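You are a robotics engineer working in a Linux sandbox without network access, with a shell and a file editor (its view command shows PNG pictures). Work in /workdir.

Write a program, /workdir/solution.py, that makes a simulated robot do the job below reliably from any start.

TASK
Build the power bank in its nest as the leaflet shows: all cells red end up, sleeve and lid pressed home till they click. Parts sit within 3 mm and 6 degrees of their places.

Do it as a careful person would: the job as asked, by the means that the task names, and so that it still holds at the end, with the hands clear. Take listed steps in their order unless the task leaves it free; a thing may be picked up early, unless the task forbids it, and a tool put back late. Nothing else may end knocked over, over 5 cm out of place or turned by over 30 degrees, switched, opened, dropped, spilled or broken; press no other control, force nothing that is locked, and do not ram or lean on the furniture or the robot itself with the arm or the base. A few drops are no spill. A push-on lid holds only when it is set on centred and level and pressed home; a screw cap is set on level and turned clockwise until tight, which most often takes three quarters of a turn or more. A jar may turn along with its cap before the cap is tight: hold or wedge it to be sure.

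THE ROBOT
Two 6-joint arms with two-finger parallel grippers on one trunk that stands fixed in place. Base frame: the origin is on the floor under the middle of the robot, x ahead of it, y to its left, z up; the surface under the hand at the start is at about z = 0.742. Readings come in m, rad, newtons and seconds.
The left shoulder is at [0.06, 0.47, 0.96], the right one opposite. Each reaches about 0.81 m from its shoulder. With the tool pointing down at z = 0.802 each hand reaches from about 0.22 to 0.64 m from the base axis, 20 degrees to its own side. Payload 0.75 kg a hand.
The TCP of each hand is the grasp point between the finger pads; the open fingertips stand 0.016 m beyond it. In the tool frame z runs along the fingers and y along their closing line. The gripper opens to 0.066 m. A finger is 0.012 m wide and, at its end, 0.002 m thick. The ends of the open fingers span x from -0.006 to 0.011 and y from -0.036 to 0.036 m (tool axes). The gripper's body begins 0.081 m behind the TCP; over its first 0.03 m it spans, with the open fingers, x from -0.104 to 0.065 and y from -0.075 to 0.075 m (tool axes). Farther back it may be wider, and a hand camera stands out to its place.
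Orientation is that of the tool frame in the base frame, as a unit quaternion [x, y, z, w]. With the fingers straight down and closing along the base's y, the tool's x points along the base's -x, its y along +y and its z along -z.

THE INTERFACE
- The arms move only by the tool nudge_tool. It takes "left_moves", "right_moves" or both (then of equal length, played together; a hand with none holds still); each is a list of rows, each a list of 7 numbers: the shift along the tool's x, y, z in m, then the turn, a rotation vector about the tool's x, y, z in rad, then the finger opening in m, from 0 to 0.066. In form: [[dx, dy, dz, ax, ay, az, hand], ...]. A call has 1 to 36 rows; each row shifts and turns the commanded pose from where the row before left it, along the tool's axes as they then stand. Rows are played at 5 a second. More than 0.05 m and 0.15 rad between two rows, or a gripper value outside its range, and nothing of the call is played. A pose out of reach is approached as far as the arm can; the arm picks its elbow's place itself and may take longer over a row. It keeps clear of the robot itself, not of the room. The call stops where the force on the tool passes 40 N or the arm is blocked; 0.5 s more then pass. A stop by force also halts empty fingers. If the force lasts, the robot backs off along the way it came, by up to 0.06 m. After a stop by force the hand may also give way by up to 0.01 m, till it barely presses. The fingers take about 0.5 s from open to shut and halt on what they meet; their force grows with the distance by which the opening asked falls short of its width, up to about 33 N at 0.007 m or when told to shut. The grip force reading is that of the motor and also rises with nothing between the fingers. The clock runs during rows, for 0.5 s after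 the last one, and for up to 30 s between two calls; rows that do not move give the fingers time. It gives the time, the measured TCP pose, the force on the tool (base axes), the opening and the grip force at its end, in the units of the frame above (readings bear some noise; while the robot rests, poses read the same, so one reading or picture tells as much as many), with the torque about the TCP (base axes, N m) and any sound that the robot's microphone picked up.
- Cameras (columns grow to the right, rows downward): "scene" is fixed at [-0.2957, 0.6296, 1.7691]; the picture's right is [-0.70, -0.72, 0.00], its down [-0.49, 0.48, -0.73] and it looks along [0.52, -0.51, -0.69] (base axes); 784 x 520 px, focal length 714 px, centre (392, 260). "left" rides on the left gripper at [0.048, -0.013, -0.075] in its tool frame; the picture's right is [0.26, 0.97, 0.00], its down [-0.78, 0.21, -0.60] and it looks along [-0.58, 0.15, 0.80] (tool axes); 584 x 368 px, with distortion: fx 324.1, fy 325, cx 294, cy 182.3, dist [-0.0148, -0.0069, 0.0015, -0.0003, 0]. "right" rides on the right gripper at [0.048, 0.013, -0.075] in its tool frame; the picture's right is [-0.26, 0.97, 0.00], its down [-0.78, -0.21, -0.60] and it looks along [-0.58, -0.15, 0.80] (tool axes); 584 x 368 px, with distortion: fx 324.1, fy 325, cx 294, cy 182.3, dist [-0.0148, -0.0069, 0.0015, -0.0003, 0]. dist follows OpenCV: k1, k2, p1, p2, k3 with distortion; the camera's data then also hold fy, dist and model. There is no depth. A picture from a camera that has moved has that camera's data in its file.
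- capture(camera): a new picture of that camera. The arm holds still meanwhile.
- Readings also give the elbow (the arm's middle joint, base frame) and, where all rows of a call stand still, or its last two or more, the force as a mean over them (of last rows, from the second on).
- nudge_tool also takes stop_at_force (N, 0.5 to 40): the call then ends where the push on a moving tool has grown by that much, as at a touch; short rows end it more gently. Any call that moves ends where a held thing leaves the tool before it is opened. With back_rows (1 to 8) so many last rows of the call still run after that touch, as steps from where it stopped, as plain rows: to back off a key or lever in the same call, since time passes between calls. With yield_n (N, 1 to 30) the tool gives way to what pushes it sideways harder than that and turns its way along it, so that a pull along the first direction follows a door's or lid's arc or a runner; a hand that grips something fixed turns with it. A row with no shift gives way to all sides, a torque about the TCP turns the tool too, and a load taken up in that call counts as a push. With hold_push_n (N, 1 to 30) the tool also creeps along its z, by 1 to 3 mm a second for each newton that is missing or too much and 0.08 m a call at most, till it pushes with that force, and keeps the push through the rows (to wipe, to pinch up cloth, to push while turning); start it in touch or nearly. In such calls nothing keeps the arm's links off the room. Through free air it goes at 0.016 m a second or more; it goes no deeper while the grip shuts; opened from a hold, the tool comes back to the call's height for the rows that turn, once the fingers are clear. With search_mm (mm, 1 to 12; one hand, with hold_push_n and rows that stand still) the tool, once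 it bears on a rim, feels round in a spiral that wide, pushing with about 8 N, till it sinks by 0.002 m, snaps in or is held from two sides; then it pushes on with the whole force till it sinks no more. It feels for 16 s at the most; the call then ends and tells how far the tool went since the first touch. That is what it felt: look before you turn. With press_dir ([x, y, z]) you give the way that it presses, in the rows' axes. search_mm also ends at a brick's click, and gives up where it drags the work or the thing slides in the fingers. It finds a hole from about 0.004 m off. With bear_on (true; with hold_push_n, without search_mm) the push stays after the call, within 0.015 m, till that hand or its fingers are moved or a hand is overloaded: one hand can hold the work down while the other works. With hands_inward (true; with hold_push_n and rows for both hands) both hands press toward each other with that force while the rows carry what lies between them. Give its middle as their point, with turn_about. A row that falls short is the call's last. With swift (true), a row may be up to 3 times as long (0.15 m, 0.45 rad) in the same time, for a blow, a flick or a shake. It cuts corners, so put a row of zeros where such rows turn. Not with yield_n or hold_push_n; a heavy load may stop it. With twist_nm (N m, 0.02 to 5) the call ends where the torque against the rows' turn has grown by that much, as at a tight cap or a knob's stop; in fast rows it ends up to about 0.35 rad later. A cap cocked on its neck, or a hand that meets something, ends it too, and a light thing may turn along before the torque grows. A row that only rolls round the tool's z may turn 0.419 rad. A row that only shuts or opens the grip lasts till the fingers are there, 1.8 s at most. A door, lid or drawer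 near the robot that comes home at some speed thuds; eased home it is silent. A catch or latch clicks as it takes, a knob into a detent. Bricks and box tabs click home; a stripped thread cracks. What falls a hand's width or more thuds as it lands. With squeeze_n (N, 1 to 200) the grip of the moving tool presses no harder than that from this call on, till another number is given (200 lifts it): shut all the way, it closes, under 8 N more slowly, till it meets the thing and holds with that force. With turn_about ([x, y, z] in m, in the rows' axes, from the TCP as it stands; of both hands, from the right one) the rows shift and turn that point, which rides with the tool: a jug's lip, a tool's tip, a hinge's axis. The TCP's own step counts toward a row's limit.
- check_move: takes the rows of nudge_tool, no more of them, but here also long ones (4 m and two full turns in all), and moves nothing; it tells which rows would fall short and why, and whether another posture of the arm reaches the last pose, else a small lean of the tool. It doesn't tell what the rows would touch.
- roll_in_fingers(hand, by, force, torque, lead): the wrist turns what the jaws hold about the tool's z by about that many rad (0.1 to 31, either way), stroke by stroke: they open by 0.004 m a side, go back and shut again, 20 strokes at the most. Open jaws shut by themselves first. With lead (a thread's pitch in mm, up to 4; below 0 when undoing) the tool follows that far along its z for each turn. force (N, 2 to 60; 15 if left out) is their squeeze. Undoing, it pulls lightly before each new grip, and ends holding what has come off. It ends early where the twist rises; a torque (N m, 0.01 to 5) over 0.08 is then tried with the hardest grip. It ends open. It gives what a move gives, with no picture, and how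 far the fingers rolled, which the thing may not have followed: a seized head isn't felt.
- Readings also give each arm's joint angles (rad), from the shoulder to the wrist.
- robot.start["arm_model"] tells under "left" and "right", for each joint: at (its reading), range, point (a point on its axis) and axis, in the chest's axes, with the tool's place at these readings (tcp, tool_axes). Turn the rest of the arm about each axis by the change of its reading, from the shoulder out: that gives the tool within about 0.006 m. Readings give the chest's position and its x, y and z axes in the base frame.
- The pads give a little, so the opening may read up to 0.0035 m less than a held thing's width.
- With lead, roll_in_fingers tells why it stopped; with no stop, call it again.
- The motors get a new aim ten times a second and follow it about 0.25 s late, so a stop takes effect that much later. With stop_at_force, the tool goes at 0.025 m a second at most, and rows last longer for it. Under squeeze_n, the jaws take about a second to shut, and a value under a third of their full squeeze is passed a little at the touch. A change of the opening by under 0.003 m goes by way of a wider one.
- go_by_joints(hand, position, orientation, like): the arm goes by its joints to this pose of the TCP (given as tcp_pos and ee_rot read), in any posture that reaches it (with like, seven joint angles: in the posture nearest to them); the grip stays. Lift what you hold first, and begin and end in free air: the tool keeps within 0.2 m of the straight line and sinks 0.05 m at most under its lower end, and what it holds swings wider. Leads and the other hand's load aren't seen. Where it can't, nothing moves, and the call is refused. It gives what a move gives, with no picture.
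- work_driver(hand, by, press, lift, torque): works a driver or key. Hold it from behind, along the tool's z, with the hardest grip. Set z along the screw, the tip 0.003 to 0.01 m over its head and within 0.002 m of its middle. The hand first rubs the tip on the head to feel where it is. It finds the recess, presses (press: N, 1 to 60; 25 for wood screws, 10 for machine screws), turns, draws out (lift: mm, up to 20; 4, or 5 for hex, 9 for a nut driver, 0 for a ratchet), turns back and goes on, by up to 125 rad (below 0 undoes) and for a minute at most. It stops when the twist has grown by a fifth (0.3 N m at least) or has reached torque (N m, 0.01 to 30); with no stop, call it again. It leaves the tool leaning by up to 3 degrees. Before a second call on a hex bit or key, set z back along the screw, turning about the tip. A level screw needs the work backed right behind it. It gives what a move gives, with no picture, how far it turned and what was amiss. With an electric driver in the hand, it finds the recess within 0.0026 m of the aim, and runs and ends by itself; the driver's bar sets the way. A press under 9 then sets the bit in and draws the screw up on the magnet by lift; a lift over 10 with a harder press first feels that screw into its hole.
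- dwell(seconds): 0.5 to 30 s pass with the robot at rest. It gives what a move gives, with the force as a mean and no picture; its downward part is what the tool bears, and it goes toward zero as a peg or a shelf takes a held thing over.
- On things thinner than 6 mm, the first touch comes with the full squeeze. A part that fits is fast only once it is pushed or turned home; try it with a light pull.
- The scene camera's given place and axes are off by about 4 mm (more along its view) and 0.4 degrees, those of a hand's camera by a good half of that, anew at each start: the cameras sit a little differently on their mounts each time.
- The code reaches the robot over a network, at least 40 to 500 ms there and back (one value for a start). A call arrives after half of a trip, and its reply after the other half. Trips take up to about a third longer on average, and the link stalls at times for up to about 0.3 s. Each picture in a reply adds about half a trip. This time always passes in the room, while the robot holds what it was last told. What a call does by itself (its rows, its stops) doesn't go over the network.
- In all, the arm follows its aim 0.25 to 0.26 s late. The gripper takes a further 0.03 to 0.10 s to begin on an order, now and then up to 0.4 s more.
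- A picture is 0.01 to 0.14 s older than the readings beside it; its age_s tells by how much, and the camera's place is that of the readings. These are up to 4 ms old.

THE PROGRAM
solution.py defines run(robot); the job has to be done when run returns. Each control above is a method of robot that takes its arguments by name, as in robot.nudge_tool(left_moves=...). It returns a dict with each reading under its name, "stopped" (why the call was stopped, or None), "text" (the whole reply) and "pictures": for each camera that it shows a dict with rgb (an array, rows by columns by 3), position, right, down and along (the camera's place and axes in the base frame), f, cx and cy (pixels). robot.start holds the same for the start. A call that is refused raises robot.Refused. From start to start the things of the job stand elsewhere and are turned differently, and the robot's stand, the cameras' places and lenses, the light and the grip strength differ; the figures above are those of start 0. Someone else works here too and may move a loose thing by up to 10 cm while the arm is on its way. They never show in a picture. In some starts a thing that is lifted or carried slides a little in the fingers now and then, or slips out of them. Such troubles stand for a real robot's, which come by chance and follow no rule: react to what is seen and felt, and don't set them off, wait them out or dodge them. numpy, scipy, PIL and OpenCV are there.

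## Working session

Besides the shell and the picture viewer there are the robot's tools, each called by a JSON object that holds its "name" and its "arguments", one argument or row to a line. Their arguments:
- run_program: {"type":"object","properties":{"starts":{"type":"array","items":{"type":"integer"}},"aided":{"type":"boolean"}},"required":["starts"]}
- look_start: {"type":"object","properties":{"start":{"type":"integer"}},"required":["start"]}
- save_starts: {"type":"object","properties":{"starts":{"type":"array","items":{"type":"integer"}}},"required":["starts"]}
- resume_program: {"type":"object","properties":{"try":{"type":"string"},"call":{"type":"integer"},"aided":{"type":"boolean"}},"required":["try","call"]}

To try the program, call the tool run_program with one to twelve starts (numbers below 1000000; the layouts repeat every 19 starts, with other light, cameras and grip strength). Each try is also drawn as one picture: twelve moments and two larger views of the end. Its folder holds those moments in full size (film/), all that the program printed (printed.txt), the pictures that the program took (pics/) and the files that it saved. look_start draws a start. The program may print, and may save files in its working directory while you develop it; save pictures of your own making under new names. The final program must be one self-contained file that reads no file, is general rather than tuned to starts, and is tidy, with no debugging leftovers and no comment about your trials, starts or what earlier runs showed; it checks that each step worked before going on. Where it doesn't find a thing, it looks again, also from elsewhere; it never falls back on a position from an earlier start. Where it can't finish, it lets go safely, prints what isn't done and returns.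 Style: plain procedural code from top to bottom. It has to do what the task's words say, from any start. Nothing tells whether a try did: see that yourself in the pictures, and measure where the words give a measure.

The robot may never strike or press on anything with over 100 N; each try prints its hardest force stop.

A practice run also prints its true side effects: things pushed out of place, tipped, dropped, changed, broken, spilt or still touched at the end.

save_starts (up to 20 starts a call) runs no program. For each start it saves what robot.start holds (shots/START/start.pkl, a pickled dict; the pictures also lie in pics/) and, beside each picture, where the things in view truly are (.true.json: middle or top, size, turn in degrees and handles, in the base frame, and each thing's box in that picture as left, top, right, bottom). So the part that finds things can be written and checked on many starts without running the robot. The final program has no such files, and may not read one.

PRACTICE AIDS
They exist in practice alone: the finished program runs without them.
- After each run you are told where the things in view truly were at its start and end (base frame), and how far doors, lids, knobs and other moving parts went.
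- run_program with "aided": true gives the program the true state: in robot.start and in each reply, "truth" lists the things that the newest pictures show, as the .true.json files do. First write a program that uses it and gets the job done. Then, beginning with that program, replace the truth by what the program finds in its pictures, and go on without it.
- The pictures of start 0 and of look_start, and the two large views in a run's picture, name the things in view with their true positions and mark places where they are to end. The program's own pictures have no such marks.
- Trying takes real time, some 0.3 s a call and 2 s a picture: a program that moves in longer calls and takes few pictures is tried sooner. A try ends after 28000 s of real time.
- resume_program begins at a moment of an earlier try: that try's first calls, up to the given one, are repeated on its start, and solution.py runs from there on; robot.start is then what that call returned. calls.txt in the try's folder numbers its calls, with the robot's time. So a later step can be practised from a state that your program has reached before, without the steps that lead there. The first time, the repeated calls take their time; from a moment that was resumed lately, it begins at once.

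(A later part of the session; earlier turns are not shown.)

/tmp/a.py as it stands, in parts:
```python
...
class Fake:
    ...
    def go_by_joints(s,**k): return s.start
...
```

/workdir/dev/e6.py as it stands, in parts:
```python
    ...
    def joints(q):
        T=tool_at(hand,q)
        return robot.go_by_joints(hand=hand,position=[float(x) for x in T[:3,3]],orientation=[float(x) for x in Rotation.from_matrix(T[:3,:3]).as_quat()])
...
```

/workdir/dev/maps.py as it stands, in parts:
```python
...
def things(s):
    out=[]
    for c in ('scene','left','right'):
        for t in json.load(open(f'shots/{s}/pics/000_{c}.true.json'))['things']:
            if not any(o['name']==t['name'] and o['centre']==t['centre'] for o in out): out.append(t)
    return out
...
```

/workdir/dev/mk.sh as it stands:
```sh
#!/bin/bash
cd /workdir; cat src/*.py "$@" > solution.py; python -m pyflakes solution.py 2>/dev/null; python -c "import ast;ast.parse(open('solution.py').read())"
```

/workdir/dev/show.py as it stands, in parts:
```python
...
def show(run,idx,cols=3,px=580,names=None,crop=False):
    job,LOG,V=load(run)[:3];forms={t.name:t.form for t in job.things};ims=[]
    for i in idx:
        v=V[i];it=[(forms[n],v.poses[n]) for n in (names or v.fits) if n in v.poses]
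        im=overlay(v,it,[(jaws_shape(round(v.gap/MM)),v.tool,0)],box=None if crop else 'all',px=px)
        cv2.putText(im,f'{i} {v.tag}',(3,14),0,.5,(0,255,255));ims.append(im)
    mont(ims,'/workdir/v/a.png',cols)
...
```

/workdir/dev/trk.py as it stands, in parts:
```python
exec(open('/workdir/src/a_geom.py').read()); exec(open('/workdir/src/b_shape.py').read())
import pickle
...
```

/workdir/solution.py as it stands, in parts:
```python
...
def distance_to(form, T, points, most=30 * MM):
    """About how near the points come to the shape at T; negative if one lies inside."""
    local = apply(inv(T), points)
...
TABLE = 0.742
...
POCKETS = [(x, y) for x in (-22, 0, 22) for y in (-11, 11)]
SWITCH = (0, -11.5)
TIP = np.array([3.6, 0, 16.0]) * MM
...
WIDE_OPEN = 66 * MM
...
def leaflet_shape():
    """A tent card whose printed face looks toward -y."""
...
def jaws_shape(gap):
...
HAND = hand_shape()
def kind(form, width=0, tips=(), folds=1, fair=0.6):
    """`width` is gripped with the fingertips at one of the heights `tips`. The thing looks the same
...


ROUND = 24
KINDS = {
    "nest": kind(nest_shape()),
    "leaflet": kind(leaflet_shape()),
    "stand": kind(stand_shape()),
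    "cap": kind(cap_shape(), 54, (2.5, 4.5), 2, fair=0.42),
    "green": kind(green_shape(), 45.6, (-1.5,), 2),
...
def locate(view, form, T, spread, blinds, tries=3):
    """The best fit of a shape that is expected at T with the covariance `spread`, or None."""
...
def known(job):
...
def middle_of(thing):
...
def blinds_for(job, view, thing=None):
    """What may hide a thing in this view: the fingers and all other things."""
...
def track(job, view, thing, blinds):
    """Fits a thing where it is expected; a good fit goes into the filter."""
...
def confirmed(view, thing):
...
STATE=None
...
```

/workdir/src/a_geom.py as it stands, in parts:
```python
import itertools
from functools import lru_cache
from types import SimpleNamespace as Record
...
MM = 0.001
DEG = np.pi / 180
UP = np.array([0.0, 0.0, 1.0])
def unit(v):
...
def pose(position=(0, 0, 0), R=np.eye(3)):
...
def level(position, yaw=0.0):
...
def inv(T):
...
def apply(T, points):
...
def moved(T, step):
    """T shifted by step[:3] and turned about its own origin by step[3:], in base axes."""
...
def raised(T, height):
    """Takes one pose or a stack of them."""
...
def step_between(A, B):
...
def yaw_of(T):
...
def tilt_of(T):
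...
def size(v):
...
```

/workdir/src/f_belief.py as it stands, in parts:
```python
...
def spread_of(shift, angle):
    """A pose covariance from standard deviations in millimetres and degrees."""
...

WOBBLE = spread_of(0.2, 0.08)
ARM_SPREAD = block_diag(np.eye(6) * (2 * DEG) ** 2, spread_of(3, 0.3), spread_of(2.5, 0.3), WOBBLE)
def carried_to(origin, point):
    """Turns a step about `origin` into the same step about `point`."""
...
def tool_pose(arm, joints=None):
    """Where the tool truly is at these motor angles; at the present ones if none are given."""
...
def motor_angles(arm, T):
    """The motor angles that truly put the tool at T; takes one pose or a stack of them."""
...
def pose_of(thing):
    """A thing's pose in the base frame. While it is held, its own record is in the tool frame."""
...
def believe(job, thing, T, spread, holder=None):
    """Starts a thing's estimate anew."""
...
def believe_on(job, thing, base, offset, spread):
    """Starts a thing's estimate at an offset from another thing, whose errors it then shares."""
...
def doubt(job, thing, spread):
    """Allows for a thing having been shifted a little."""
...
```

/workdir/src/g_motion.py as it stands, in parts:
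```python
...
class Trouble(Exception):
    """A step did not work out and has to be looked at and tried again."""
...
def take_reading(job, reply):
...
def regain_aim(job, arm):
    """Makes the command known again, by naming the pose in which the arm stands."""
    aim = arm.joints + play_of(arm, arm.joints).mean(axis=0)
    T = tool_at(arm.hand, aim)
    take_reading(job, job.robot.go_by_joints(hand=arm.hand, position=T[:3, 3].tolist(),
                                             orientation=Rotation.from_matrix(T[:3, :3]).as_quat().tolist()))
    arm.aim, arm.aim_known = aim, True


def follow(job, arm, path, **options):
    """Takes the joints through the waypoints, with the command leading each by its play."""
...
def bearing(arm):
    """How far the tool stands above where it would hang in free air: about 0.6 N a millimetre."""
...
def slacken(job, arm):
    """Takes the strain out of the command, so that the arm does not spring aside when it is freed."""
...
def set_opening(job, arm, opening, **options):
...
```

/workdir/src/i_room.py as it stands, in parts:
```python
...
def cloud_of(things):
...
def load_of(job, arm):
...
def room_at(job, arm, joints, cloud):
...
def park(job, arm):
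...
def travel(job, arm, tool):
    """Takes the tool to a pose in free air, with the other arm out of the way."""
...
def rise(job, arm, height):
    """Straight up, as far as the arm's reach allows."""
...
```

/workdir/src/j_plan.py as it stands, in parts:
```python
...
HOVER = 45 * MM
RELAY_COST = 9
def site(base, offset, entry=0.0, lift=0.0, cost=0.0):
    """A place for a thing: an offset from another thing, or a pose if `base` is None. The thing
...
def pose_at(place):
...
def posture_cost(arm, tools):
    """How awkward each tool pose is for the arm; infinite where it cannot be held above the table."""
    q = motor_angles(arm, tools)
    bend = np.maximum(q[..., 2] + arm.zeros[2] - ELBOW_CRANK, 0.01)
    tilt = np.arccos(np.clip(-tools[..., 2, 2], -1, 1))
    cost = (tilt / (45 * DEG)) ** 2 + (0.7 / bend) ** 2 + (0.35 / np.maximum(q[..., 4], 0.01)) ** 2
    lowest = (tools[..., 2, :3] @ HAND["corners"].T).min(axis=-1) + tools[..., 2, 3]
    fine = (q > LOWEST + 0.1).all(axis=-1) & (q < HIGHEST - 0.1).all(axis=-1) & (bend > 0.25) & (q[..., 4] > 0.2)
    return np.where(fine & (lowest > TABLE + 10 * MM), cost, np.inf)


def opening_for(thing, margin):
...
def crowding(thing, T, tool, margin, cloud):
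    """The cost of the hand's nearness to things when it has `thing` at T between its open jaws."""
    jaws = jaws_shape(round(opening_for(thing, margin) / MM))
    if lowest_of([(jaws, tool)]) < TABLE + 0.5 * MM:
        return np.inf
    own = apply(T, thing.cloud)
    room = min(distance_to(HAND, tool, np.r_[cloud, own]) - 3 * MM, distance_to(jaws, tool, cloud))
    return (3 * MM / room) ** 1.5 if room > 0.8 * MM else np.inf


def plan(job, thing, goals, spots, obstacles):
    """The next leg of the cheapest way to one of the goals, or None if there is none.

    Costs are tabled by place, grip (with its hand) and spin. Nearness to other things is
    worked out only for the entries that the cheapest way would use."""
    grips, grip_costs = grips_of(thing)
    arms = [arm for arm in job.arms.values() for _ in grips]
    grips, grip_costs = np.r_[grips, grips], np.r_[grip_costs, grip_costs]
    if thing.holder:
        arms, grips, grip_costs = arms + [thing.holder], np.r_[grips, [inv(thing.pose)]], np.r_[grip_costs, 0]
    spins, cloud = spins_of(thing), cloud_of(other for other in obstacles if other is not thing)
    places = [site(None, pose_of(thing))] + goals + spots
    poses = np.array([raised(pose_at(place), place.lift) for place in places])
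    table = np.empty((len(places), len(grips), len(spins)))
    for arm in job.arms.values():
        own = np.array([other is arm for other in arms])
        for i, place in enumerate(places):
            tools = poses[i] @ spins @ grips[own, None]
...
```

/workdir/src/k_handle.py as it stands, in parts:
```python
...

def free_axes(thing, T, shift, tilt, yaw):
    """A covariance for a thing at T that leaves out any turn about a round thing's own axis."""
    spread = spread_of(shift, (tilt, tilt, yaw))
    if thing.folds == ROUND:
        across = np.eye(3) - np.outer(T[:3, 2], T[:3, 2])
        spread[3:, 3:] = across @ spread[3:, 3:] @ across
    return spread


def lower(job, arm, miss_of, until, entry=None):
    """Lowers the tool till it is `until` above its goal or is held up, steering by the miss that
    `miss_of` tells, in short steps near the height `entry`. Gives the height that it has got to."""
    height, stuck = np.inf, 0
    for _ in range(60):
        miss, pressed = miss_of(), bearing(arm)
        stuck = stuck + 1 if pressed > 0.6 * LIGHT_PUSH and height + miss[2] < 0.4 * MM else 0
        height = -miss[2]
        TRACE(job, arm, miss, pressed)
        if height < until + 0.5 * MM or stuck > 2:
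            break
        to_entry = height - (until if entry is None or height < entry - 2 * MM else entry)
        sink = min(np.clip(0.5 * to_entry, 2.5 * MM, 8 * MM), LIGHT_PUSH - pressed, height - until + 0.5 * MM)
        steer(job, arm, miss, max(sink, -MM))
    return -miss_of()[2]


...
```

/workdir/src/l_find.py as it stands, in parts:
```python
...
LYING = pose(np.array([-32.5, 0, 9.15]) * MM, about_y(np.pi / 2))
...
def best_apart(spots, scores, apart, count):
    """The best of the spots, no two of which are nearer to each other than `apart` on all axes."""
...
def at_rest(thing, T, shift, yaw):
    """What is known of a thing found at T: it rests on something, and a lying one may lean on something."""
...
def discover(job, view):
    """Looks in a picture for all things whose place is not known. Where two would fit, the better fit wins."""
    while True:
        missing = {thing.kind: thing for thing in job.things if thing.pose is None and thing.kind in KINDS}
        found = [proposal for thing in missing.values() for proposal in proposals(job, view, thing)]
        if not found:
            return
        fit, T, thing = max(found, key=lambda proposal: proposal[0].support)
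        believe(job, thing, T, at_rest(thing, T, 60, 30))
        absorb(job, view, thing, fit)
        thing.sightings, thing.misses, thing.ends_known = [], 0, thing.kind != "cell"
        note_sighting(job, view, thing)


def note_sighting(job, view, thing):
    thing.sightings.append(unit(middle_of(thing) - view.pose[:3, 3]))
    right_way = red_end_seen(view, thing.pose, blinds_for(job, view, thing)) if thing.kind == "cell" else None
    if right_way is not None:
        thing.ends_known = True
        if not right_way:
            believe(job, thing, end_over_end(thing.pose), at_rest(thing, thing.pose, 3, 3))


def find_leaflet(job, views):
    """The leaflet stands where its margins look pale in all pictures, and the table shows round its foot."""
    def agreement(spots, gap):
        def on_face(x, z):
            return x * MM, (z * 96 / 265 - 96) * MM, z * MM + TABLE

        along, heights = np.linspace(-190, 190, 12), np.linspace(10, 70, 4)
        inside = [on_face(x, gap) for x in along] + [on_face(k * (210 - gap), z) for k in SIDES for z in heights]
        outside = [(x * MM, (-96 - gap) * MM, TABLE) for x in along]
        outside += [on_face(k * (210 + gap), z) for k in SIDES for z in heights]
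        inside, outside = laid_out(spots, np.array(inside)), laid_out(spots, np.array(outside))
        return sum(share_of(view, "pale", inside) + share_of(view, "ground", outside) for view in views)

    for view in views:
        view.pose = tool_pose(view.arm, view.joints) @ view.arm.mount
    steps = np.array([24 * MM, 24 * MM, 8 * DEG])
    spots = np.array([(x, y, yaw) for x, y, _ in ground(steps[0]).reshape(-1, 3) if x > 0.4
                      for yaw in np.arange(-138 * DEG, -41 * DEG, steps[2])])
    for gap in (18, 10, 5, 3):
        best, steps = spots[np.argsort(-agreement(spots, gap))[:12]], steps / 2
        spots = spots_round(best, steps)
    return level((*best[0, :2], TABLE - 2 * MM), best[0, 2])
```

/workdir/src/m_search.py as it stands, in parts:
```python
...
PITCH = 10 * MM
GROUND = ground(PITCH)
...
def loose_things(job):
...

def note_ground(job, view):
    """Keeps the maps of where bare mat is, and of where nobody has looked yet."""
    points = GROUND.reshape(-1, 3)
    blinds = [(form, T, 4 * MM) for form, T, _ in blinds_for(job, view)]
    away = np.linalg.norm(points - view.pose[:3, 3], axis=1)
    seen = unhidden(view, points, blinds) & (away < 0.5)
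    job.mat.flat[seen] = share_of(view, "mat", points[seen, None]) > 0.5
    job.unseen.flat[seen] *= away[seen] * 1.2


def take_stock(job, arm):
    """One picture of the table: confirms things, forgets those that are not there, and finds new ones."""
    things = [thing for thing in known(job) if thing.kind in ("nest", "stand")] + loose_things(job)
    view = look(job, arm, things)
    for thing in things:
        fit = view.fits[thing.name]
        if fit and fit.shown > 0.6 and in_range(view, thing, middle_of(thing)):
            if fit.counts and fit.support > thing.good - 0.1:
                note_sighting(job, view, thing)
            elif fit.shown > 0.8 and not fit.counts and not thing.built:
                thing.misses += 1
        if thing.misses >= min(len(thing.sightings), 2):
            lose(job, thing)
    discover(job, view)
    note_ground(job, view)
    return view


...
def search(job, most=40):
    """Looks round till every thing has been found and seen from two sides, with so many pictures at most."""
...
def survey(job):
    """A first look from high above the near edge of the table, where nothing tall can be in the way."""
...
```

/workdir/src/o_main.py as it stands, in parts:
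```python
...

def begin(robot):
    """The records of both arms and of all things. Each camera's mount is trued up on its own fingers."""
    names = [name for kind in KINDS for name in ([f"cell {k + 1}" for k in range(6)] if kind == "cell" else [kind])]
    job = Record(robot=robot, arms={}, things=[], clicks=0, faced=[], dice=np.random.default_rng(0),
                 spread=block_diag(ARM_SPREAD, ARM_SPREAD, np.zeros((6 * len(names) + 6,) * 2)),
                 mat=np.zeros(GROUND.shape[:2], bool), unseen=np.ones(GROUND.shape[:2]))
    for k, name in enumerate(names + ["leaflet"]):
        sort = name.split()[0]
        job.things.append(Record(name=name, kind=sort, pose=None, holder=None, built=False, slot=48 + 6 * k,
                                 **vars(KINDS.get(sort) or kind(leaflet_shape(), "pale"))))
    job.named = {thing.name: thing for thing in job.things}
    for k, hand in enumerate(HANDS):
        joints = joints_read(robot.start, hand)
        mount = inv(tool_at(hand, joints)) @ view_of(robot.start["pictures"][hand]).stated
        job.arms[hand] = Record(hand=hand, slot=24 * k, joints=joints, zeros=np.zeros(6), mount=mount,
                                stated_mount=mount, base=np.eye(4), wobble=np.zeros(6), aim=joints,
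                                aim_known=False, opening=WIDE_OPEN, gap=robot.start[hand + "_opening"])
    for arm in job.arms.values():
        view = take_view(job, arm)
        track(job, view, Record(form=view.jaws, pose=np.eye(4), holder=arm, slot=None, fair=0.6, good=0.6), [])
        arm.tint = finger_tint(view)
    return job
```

View /workdir/start0/pics/000_scene.png

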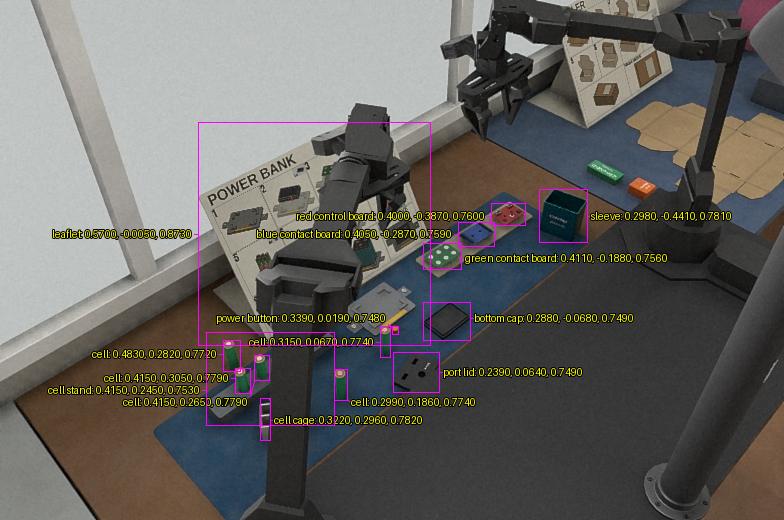

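```bash
cd /workdir; cp -r src bak/src_b
python - <<'EOF'
import re
def sub(f,a,b,n=1):
    s=open(f).read(); assert s.count(a)>=1,(f,a); open(f,'w').write(s.replace(a,b) if n==0 else s.replace(a,b,n))
sub('src/a_geom.py','import itertools\n','import contextlib\nimport itertools\n')
sub('src/g_motion.py','''    take_reading(job, job.robot.go_by_joints(hand=arm.hand, position=T[:3, 3].tolist(),
                                             orientation=Rotation.from_matrix(T[:3, :3]).as_quat().tolist()))
    arm.aim, arm.aim_known = aim, True
''','''    with contextlib.suppress(job.robot.Refused):
        take_reading(job, job.robot.go_by_joints(hand=arm.hand, position=T[:3, 3].tolist(),
                                                 orientation=Rotation.from_matrix(T[:3, :3]).as_quat().tolist()))
        arm.aim, arm.aim_known = aim, True
''')
open('src/i_room.py','a').write('''

def get_clear(job, arm):
    """Straight up till the hand and its load have room on all sides."""
    for _ in range(5):
        if room_at(job, arm, arm.joints, cloud_of(known(job))) > 8 * MM:
            break
        rise(job, arm, 25 * MM)
''')
sub('src/j_plan.py','lowest > TABLE + 10 * MM','lowest > TABLE + 17 * MM')
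sub('src/j_plan.py','< TABLE + 0.5 * MM','< TABLE - 2 * MM')
sub('src/j_plan.py','''    grips, grip_costs = np.r_[grips, grips], np.r_[grip_costs, grip_costs]
''','''    grips, grip_costs = np.r_[grips, grips], np.r_[grip_costs, grip_costs]
    grip_costs += job.dice.uniform(0, 3 * max(job.setbacks - 1, 0), len(grips))
''')
sub('src/j_plan.py','''    worked out only for the entries that the cheapest way would use."""''','''    worked out only for the entries that the cheapest way would use. After setbacks the
    grips' costs are shuffled, so that the same failure is not repeated."""''')
sub('src/m_search.py','''def note_ground(''','''def unsettle(job, thing):
    """Has a thing looked for afresh from the side before anything relies on its place."""
    doubt(job, thing, free_axes(thing, thing.pose, (4, 4, 2), 3, 5))
    thing.sightings, thing.misses = thing.sightings[-1:], 0


def mistaken(job, view, thing, fit):
    """Whether the thing turned half round, or another of its colour and width, fits the picture better."""
    blinds, spread = blinds_for(job, view, thing), at_rest(thing, thing.pose, 1.5, 1.5)
    rivals = [locate(view, other.form, thing.pose @ level((0, 0, 0), yaw), spread, blinds)
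              for other in job.things if (other.colour, other.width) == (thing.colour, thing.width) and not other.built
              for yaw in (0, np.pi)[other is thing:3 - min(other.folds, 2)]]
    return any(rival.support > fit.support + 0.06 for rival in filter(None, rivals))


def note_ground(''')
sub('src/m_search.py','''            if fit.counts and fit.support > thing.good - 0.1:
                note_sighting(job, view, thing)
''','''            if fit.counts and thing.width and thing.folds < ROUND and mistaken(job, view, thing, fit):
                thing.misses = 2
            elif fit.counts and fit.support > thing.good - 0.1:
                note_sighting(job, view, thing)
''')
sub('src/l_find.py','''    thing.sightings.append(unit(middle_of(thing) - view.pose[:3, 3]))
''','''    thing.sightings.append(unit(middle_of(thing) - view.pose[:3, 3]))
    thing.misses = 0
''')
sub('src/l_find.py','''thing.sightings, thing.misses, thing.ends_known = [], 0, thing.kind != "cell"''','''thing.sightings, thing.ends_known = [], thing.kind != "cell"''')
sub('src/o_main.py','clicks=0, faced=[],','clicks=0, setbacks=0, faced=[],')
EOF
git mv 2>/dev/null; mv src/k_handle.py src/n_handle.py
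python - <<'EOF'
s=open('/workdir/src/n_handle.py').read()
i=s.index('def free_axes');j=s.index('def lower')
fa=s[i:j]
f=open('/workdir/src/f_belief.py').read()
f=f.replace('WOBBLE = spread_of',fa+'WOBBLE = spread_of',1)
open('/workdir/src/f_belief.py','w').write(f)
EOF
cat > src/n_handle.py <<'EOF'
# ----------------------------------------------------------------------------
# Handling: picking up, lowering into a place, letting go.
# ----------------------------------------------------------------------------

SQUEEZE = 32
LIGHT_PUSH, HARD_PUSH = 4 * MM, 28 * MM
FEEL_ROUND = np.array([(0, 0, 0), (0, 0, 0), (1, 0, 0), (-1, 0, 0), (0, 1, 0), (0, -1, 0)]) * 1.2 * MM


def lower(job, arm, miss_of, until, entry=None):
    """Lowers the tool till it is `until` above its goal or is held up, steering by the miss that
    `miss_of` tells, in short steps near the height `entry`. Gives the height that it has got to."""
    height, stuck = np.inf, 0
    for _ in range(60):
        miss, pressed = miss_of(), bearing(arm)
        stuck = stuck + 1 if pressed > 0.6 * LIGHT_PUSH and height + miss[2] < 0.4 * MM else 0
        height = -miss[2]
        if height < until + 0.5 * MM or stuck > 2:
            break
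        to_entry = height - (until if entry is None or height < entry - 2 * MM else entry)
        sink = min(np.clip(0.5 * to_entry, 2.5 * MM, 8 * MM), LIGHT_PUSH - pressed, height - until + 0.5 * MM)
        steer(job, arm, miss, max(sink, -MM))
    return -miss_of()[2]


def centre(job, arm, miss_of, within):
    """Steers on the level till the miss is small enough."""
    for _ in range(10):
        if size(miss_of()[:2]) < within:
            break
        steer(job, arm, miss_of(), 0)


def come_down_to(job, arm, tool):
    follow(job, arm, [motor_angles(arm, tool)], stride=15 * MM)


def grips(arm, thing):
    return abs(arm.gap - thing.width + MM) < 3 * MM


def pick_up(job, arm, thing, grip):
    def miss():
        return apply(thing.pose @ grip, TIP) - apply(tool_pose(arm), TIP)

    def check_table():
        expected = known(job)
        if not confirmed(take_stock(job, arm), thing) or thing.pose is None or size(thing.pose[:3, 2] - axis) > 1:
            raise Trouble(f"the {thing.kind} is not where it was")
        if any(other.pose is None for other in expected):
            raise Trouble(f"something near the {thing.kind} has been moved")

    axis = thing.pose[:3, 2]
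    clear = max(apply(thing.pose, thing.form["corners"])[:, 2].max() - apply(thing.pose @ grip, TIP)[2], 0)
    arm.opening = WIDE_OPEN
    travel(job, arm, raised(thing.pose @ grip, clear + HOVER))
    doubt(job, thing, free_axes(thing, thing.pose, (3, 3, 0.5), 0.3, 3))
    check_table()
    come_down_to(job, arm, raised(thing.pose @ grip, clear + 28 * MM))
    come_down_to(job, arm, raised(thing.pose @ grip, clear + 14 * MM))
    check_table()
    arm.opening = opening_for(thing, 4 * MM)
    height = lower(job, arm, miss, 0)
    for other in [job.named["stand"], *loose_things(job)]:
        if other.pose is not None and other is not thing and size(middle_of(other) - middle_of(thing)) < 0.2:
            doubt(job, other, free_axes(other, other.pose, (1.2, 1.2, 0.1), 0.2, 1))
    if height > 2 * MM:
        raise Trouble(f"the fingers do not get round the {thing.kind}")
    set_opening(job, arm, 0, squeeze_n=SQUEEZE)
    if not grips(arm, thing):
        set_opening(job, arm, max(opening_for(thing, 4 * MM), arm.gap + 6 * MM))
        raise Trouble(f"the {thing.kind} is not in the fingers")
    take_hold(job, arm, thing)
    rise(job, arm, HOVER)
    get_clear(job, arm)
    check_load(job, arm, thing)


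def take_hold(job, arm, thing):
    """The jaws centre the thing and square it to their closing line; the rest stays as it was seen."""
    held = inv(tool_pose(arm)) @ thing.pose
    if thing.folds == ROUND:
        held = moved(held, np.r_[0, 0, 0, np.cross(held[:3, 2], unit(held[:3, 2] * (1, 0, 1)))])
    else:
        held = moved(held, np.r_[0, 0, 0, np.cross(held[:3, 1], np.array([0, np.sign(held[1, 1]), 0]))])
    held[1, 3] = 0
    believe(job, thing, held, spread_of((0, 0.3, 0), (0.4, 0, 0.4)) + slide_in_jaws(held, 1, 1.5), arm)


def slide_in_jaws(held, shift, angle):
    """The covariance of a slide along the pads, and of a swing about the line between them."""
    X = carried_to(TIP, held[:3, 3])
    return X @ spread_of((shift, 0.05, shift), (0.05, angle, 0.05)) @ X.T


def check_load(job, arm, thing, others=()):
    """Sees how the thing now sits in the fingers."""
    for shift, angle in ((0.5, 1), (4, 6)):
        doubt(job, thing, slide_in_jaws(thing.pose, shift, angle))
        if confirmed(look(job, arm, [thing, *others]), thing) and grips(arm, thing):
            return
    raise Trouble(f"the {thing.kind} does not show in the fingers")


def landmarks(job, place):
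    nest = job.named["nest"]
    return [nest] + [place.base] * (place.base is not nest) if place.base else []


def miss_of_place(thing, place):
    return pose_at(place)[:3, 3] - pose_of(thing)[:3, 3]


def put_down(job, arm, thing, place, spin):
    """Lowers the held thing into a place. Where it meets the rim, it is lifted and tried a little aside."""
    def tool_goal():
        return pose_at(place) @ spin @ inv(thing.pose)

    def miss():
        return miss_of_place(thing, place) + aside

    around = landmarks(job, place)
    for base in around[1:]:
        doubt(job, base, spread_of((0.3, 0.3, 0.1), (0.1, 0.1, 0.3)))
    travel(job, arm, raised(tool_goal(), place.entry + HOVER))
    check_load(job, arm, thing, around)
    come_down_to(job, arm, raised(tool_goal(), place.entry + 30 * MM))
    for aside in FEEL_ROUND:
        come_down_to(job, arm, raised(tool_goal(), place.entry + 17 * MM))
        check_load(job, arm, thing, around)
        lower(job, arm, miss, place.entry + 6 * MM)
        if place.base:
            look(job, arm, [thing, *around])
            centre(job, arm, miss, MM)
        height = lower(job, arm, miss, place.lift or -MM, place.entry)
        if place.lift > place.entry:
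            look(job, arm, [thing, *around])
            centre(job, arm, miss, 0.4 * MM)
        if height < place.lift + (2 if place.base else 6) * MM or height < place.entry - 4 * MM:
            return
        rise(job, arm, 28 * MM)
    raise Trouble(f"the {thing.kind} does not go into its place")


def press_home(job, arm, thing, place, clicks):
    """Pushes harder and harder till there have been more than `clicks` clicks."""
    for _ in range(12):
        if job.clicks > clicks or bearing(arm) > HARD_PUSH:
            break
        steer(job, arm, miss_of_place(thing, place), 4 * MM)
    if job.clicks == clicks:
        raise Trouble(f"the {thing.kind} does not click")


def let_go(job, arm, thing, place):
    """Opens as wide as there is room, with the arm slack so that it does not spring aside."""
    if not place.lift:
        slacken(job, arm)
    tool, cloud = tool_pose(arm), cloud_of(known(job))
    openings = [opening_for(thing, margin * MM) for margin in (8, 6, 4, 3, 2)]
    rooms = [distance_to(jaws_shape(round(opening / MM)), tool, cloud, 2 * MM) for opening in openings]
    spread = free_axes(thing, pose_at(place), 2.5, 3, 2)
    if place.base:
        believe_on(job, thing, place.base, place.offset, spread)
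    else:
        believe(job, thing, raised(pose_of(thing), place.offset[2, 3] - pose_of(thing)[2, 3]), spread)
    set_opening(job, arm, openings[np.argmax(np.array(rooms) >= min(1.5 * MM, rooms[-1]))])
    rise(job, arm, HOVER)
    set_opening(job, arm, WIDE_OPEN)
EOF
cat >> src/o_main.py <<'EOF'


def seats_for(job, sort):
    base, (x, y, z), entry, lifts = SEATS[sort]
    offsets = [pose(np.array([*xy, z]) * MM) for xy in (POCKETS if sort == "cell" else [(x, y)])]
    taken = [thing.pose[:3, 3] for thing in job.things if thing.built and thing.kind == sort]
    return [site(job.named[base], offset, entry * MM, lift * MM, lift / 8) for offset in offsets for lift in lifts
            if all(size((job.named[base].pose @ offset)[:3, 3] - other) > 10 * MM for other in taken)]


def spots_for(job, thing, stance=np.eye(4)):
    """Places on the bare mat, away from the nest, where a thing can be set down."""
    free = np.uint8(job.mat)
    others = cloud_of(other for other in known(job) if other is not thing)
    cells = np.round((others[:, :2] - GROUND[0, 0, :2]) / PITCH).astype(int)
    free[tuple(cells[((cells >= 0) & (cells < free.shape)).all(axis=1)].T)] = 0
    radius = np.linalg.norm(apply(stance, thing.form["corners"])[:, :2], axis=1).max()
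    room = cv2.distanceTransform(np.pad(free, 1), cv2.DIST_L2, 5)[1:-1, 1:-1].ravel() * PITCH - radius
    points = GROUND.reshape(-1, 3)
    away = np.linalg.norm(points - job.named["nest"].pose[:3, 3], axis=1)
    costs = 3 * np.maximum(1 - room / (45 * MM), 0) + 3 * np.maximum(1 - (away - radius) / 0.14, 0)
    scores = (room > 14 * MM) * (away > radius + 75 * MM) * (away < 0.42) / (1 + costs + 5 * np.abs(points[:, 1]))
    yaws = np.arange(0, 360 / (thing.folds if stance is not LYING else 1), 30) * DEG
    return [site(None, level(points[k], yaw) @ stance, cost=costs[k])
            for k in best_apart(points * (1, 1, 0), scores, 50 * MM, 12) for yaw in yaws]


def is_lying(thing):
    return tilt_of(pose_of(thing)) > 0.5


def on_nest(job, thing):
    local = apply(inv(job.named["nest"].pose) @ pose_of(thing), thing.cloud)
    return (np.abs(local[:, :2]) < (52 * MM, 45 * MM)).all(axis=1).any()


def way_for(job, thing, to_seat, obstacles=None):
    """The next leg toward a thing's seat, or else toward a spot where it stands out of the way."""
    upright = spots_for(job, thing)
    lying = spots_for(job, thing, LYING) if thing.kind == "cell" and is_lying(thing) else []
    goals, spots = (seats_for(job, thing.kind), upright + lying) if to_seat else (upright, lying)
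    leg = plan(job, thing, goals, spots, obstacles or known(job)) if goals else None
    return leg and Record(**vars(leg), thing=thing, to_seat=to_seat)


def hindrance(job, leg):
    """The loose thing that is most in the way of the hand on this leg."""
    def room(other):
        jaws, cloud = jaws_shape(round(opening_for(leg.thing, 4 * MM) / MM)), cloud_of([other])
        return min(distance_to(form, T, cloud) for form in (HAND, jaws) for T in (leg.thing.pose @ leg.grip, leg.tool))

    return min((other for other in loose_things(job) if other is not leg.thing), key=room, default=None)


def cheapest(legs):
    return min(filter(None, legs), key=lambda leg: leg.cost, default=None)


def next_leg(job, sort):
    """What to move next so that a thing of this sort gets built in."""
    for thing in known(job):
        if thing.holder:
            to_seat = thing.kind == sort and job.setbacks % 3 < 2
            return way_for(job, thing, to_seat) or way_for(job, thing, False)
    loose = loose_things(job)
    astray = [thing for thing in loose if is_lying(thing) or on_nest(job, thing)]
    leg = cheapest(way_for(job, thing, thing.kind == sort) for thing in astray)
    if leg:
        return leg
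    wanted = [thing for thing in loose if thing.kind == sort]
    leg = cheapest(way_for(job, thing, True) for thing in wanted)
    if not leg or leg.cost > 2 * RELAY_COST:
        fixed = [thing for thing in known(job) if thing.built or not thing.width]
        free = cheapest(way_for(job, thing, True, fixed) for thing in wanted)
        if free and (not leg or leg.cost > free.cost + RELAY_COST):
            return way_for(job, hindrance(job, free), False) or leg
    return leg


def sits_in(thing, place):
    """Whether a thing's estimate puts it down in its seat."""
    local = inv(pose_at(place)) @ thing.pose
    height, tilt = (5 * MM, 6 * DEG) if thing.kind == "cell" else (2 * MM, (7 if thing.folds == ROUND else 2.5) * DEG)
    middle = apply(local, thing.form["middle"]) - thing.form["middle"]
    return size(middle[:2]) < 2.5 * MM and middle[2] < height and tilt_of(local) < tilt


def inspect(job, arm, thing, place):
    """Makes sure that a thing sits in its seat; if in doubt, from a second and third side."""
    for _ in range(3):
        view = look(job, arm, [*landmarks(job, place), thing])
        if confirmed(view, thing) and sits_in(thing, place) or thing.built:
            believe_on(job, thing, place.base, place.offset, free_axes(thing, pose_at(place), (0.6, 0.6, 0.3), 0.3, 0.8))
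            track(job, view, thing, blinds_for(job, view, thing))
            thing.built = True
            return
        doubt(job, thing, free_axes(thing, thing.pose, 1.5, 2, 2))
        arm = face(job, middle_of(thing) + thing.form["middle"][2] * UP, 0.13 + thing.form["radius"], thing) or arm
    raise Trouble(f"the {thing.kind} does not sit in its place")


def carry(job, leg):
    thing, arm = leg.thing, leg.arm
    if not thing.holder:
        pick_up(job, arm, thing, leg.grip)
        leg = way_for(job, thing, leg.to_seat) or leg
    clicks = job.clicks
    put_down(job, arm, thing, leg.place, leg.spin)
    if leg.place.base and thing.kind in LATCHING:
        press_home(job, arm, thing, leg.place, clicks)
        thing.built = True
    let_go(job, arm, thing, leg.place)
    if leg.place.base:
        inspect(job, arm, thing, leg.place)
    elif not confirmed(take_stock(job, arm), thing):
        raise Trouble(f"the {thing.kind} does not stand where it was put")


def get_ready(job):
    """Notices a thing that has left the fingers, and takes the hands out from among the things."""
    for arm in job.arms.values():
        thing = load_of(job, arm)
        if thing and not grips(arm, thing):
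            lose(job, thing)
        get_clear(job, arm)


def build_in(job, sort):
    """Gets one more thing of this sort into its seat; tells whether that worked."""
    done, job.setbacks = sum(thing.built for thing in job.things), 0
    for _ in range(MOST_LEGS):
        leg = None
        try:
            get_ready(job)
            at_hand = any(thing.kind == sort and not thing.built for thing in known(job))
            search(job, 8 if at_hand and job.named["nest"].pose is not None else 30)
            leg = job.named["nest"].pose is not None and next_leg(job, sort)
            if not leg:
                raise Trouble(f"no way is found to take the {sort} to its place")
            carry(job, leg)
        except Trouble as trouble:
            print(f"Setback: {trouble}.")
            job.setbacks += 1
            if leg and any(leg.thing is thing for thing in loose_things(job)):
                unsettle(job, leg.thing)
        if sum(thing.built for thing in job.things) > done:
            return True
    return False


def finish(job):
    """Sets down whatever is still held, and takes both hands away."""
    for arm in job.arms.values():
        for _ in range(3):
            with contextlib.suppress(Trouble):
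                get_ready(job)
                leg = load_of(job, arm) and way_for(job, load_of(job, arm), False)
                if leg:
                    carry(job, leg)
                park(job, arm)


def run(robot):
    job = begin(robot)
    survey(job)
    search(job)
    left = list(ORDER)
    while left and build_in(job, left[0]):
        left.pop(0)
    finish(job)
    print(f"Not done: {', '.join(left)}." if left else "The power bank is built; sleeve and lid have clicked.")
EOF
python - <<'EOF'
s=open('/workdir/src/o_main.py').read()
s=s.replace('''def begin(robot):''','''ORDER = ("cap", "green", "cage", *["cell"] * 6, "blue", "red", "button", "sleeve", "lid")
LATCHING = ("sleeve", "lid")
MOST_LEGS = 24
SEATS = {  # what a part sits on and where; over that, the heights of the first touch and of letting go; in mm
    "cap": ("nest", (0, 0, 0.2), 3.5, (0,)),
    "green": ("cap", (0, 0, 7.8), 5.2, (6.5, 8, 9.5, 11, 13)),
    "cage": ("cap", (0, 0, 9.4), 3.6, (0,)),
    "cell": ("cage", (0, 0, 0.9), 35, (10, 14, 18, 22, 26)),
    "blue": ("cage", (0, 0, 67.4), 13, (0,)),
    "red": ("cage", (0, 0, 74.1), 5.4, (0,)),
    "button": ("red", (*SWITCH, 3.65), 3.7, (0,)),
    "sleeve": ("cap", (0, 0, 7), 85, (0,)),
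    "lid": ("sleeve", (0, 0, 75.4), 14, (0,)),
}


def begin(robot):''',1)
open('/workdir/src/o_main.py','w').write(s)
EOF
cat > dev/h2.py <<'EOF'
import pickle,time,traceback
np.set_printoptions(precision=2,suppress=True,linewidth=200)
SC=np.repeat([MM,DEG],3)
LOG=[];VIEWS=[];STATE=None;JOB=[];SUM=[]
f1=lambda v,s=1e3:' '.join('%.1f'%(x*s) for x in v)
_out=open('dbg.txt','w')
def D(*a):
    j=JOB[0] if JOB else None
    print(f'[{j.robot.n if j else 0}]',*a,file=_out,flush=True)
_print=print
def print(*a,**k):
    if not k: D('!!',*a)
    _print(*a,**k)
_steer=steer
def steer(job,arm,miss,sink):
    LOG.append((arm.hand,arm.aim.copy(),arm.joints.copy(),miss,bearing(arm)));D('      ',f1(miss),'p %.1f'%(bearing(arm)*1e3));_steer(job,arm,miss,sink)
_look=look
def look(job,arm,things):
    before={t.name:t.pose for t in things};v=_look(job,arm,things)
    VIEWS.append(Record(tag='',hand=arm.hand,jpg=cv2.imencode('.jpg',v.rgb,[1,97,cv2.IMWRITE_JPEG_SAMPLING_FACTOR,cv2.IMWRITE_JPEG_SAMPLING_FACTOR_444])[1],stated=v.stated,pose=v.pose,focal=v.focal,centre=v.centre,dist=v.dist,faint=v.faint,joints=arm.joints,gap=arm.gap,tool=tool_pose(arm),tint=arm.tint,mount=arm.mount,poses={t.name:pose_of(t) for t in known(job)},held=[t.name for t in job.things if t.holder],fits={n:f and (f.support,f.shown) for n,f in v.fits.items()}))
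    D(f'  look{len(VIEWS)-1}{arm.hand[0]}:',' '.join(f'{n}{"" if f.counts else "?"} {f.support:.2f}/{f.shown:.1f}/{size(job.named[n].pose[:3,3]-before[n][:3,3])*1e3:.1f}' for n,f in v.fits.items() if f))
    return v
def where(t): return f'{t.name} at {f1(middle_of(t))} yaw {yaw_of(pose_of(t))/DEG:.0f} tilt {tilt_of(pose_of(t))/DEG:.0f}'
_lose=lose
def lose(job,t): D('  LOSE',where(t));_lose(job,t)
_discover=discover
def discover(job,view):
    b={t.name for t in known(job)};_discover(job,view)
    for t in known(job):
        if t.name not in b: D('  FOUND',where(t));VIEWS[-1].poses[t.name]=t.pose;VIEWS[-1].fits[t.name]=None
_face=face
def face(job,target,d,thing=None):
    a=_face(job,target,d,thing);D('  face',f1(target),thing and thing.name,a and a.hand);return a
_way_for=way_for
def way_for(job,t,to_seat,ob=None):
    t0=time.process_time();leg=_way_for(job,t,to_seat,ob)
    D('  way',t.name,'held' if t.holder else '','seat' if to_seat else 'aside','free' if ob else '',leg and f'{leg.arm.hand} cost {leg.cost:.1f} final {leg.final} tilt {np.arccos(-leg.tool[2,2])/DEG:.0f} camup {leg.tool[2,0]>0} tip {f1(apply(leg.grip,TIP))} lift {leg.place.lift*1e3:.0f} to {f1(pose_at(leg.place)[:3,3])}','t %.1f'%(time.process_time()-t0));return leg
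_carry=carry
def carry(job,leg):
    D('==',where(leg.thing),leg.arm.hand,'final',leg.final,'t %.0f'%job.reply['t']);SUM.append(leg.thing.name.replace('ell ','')+('' if leg.place.base else '~'));_carry(job,leg)
_pick_up=pick_up
def pick_up(job,arm,t,grip):
    _pick_up(job,arm,t,grip);D('  held',f1(step_between(inv(grip),t.pose)/SC,1),'gap',arm.gap)
_put_down=put_down
def put_down(job,arm,t,place,spin):
    _put_down(job,arm,t,place,spin);D('  at',f1(step_between(pose_at(place)@spin,pose_of(t))/SC,1),'lift',place.lift,'p %.1f'%(bearing(arm)*1e3))
_sits_in=sits_in
def sits_in(t,place):
    r=_sits_in(t,place);D('  sits',r,f1(step_between(pose_at(place),t.pose)/SC,1));return r
_get_ready=get_ready
def get_ready(job):
    checkpoint(job);_get_ready(job)
class Counted:
    def __init__(s,r,n=0): s.r=r;s.n=n;s.start=r.start;s.Refused=r.Refused
    def __getattr__(s,k):
        f=getattr(s.r,k)
        def g(**kw):
            s.n+=1
            try: r=f(**kw)
            except s.Refused as e: D('   REFUSED',k,e);raise
            if r.get('heard'): D('   heard',r['heard'])
            if r.get('stopped'): D('   STOP',r['stopped'],'|',r['text'][:300].replace('\n',' '))
            return r
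        return g
_begin=begin
def checkpoint(job):
    r=job.robot;job.robot=None;rep=job.reply;job.reply={k:v for k,v in rep.items() if k!='pictures'}
    keep=[(t.form,t.cloud) for t in job.things]
    for t in job.things: t.form=t.cloud=None
    pickle.dump(job,open(f'ck_{r.n:04d}.pkl','wb'))
    for t,k in zip(job.things,keep): t.form,t.cloud=k
    job.robot=r;job.reply=rep
def restore(robot):
    import base64,zlib
    job=pickle.loads(zlib.decompress(base64.b85decode(STATE)));job.robot=Counted(robot,STATE_N)
    for t in job.things: vars(t).update(vars(KINDS.get(t.kind) or kind(leaflet_shape(),'pale')))
    return job
def begin(robot):
    JOB.append(_begin(Counted(robot)));return JOB[0]
_run=run
def run(robot):
    try:
        if STATE:
            job=restore(robot);JOB.append(job);left=list(ORDER)[sum(t.built for t in job.things):]
            while left and build_in(job,left[0]): left.pop(0)
            finish(job);print('left',left)
        else: _run(robot)
    except Exception: print(traceback.format_exc()[-900:])
    finally:
        job=JOB[0];print(' '.join(SUM),'| calls',job.robot.n,'views',len(VIEWS),'cpu %.0f'%time.process_time());job.robot=None;job.reply=None
        pickle.dump((job,LOG,VIEWS),open('log.pkl','wb'))
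EOF
sed -i 's/^def show(run.*/&\n    pass/' dev/show.py; python - <<'EOF'
s=open('/workdir/dev/show.py').read().replace("    pass\n","")
s=s.replace("v=V[i];it=","v=V[i]\n        if hasattr(v,'jpg'): v.rgb=cv2.imdecode(v.jpg,1)\n        it=")
open('/workdir/dev/show.py','w').write(s)
EOF
dev/mk.sh dev/h2.py; wc solution.py; python -c "import solution"; rm -f dbg.txt
```

```text
 2023 12362 94820 solution.py
```

```bash
cd /workdir; python - <<'EOF'
s=open('src/n_handle.py').read()
i=s.index('    def check_table():');j=s.index('    clear = max(')
s=s[:i]+s[j:]
s=s.replace('    check_table()\n','    check_table(job, arm, thing)\n')
s=s.replace('def pick_up(','''def check_table(job, arm, thing):
    """Makes sure that the thing, and whatever else shows in the picture, has stayed where it was."""
    expected = [(other, other.pose) for other in known(job)]
    view = take_stock(job, arm)
    for other, T in expected:
        gone = other.pose is None or other is thing and not confirmed(view, thing)
        if gone or size(step_between(T, other.pose) / np.repeat([20 * MM, 20 * DEG], 3)) > 1:
            raise Trouble(f"the {other.kind} is not where it was")


def pick_up(''',1)
open('src/n_handle.py','w').write(s)
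EOF
dev/mk.sh dev/h2.py
```

```text
(no output)
```

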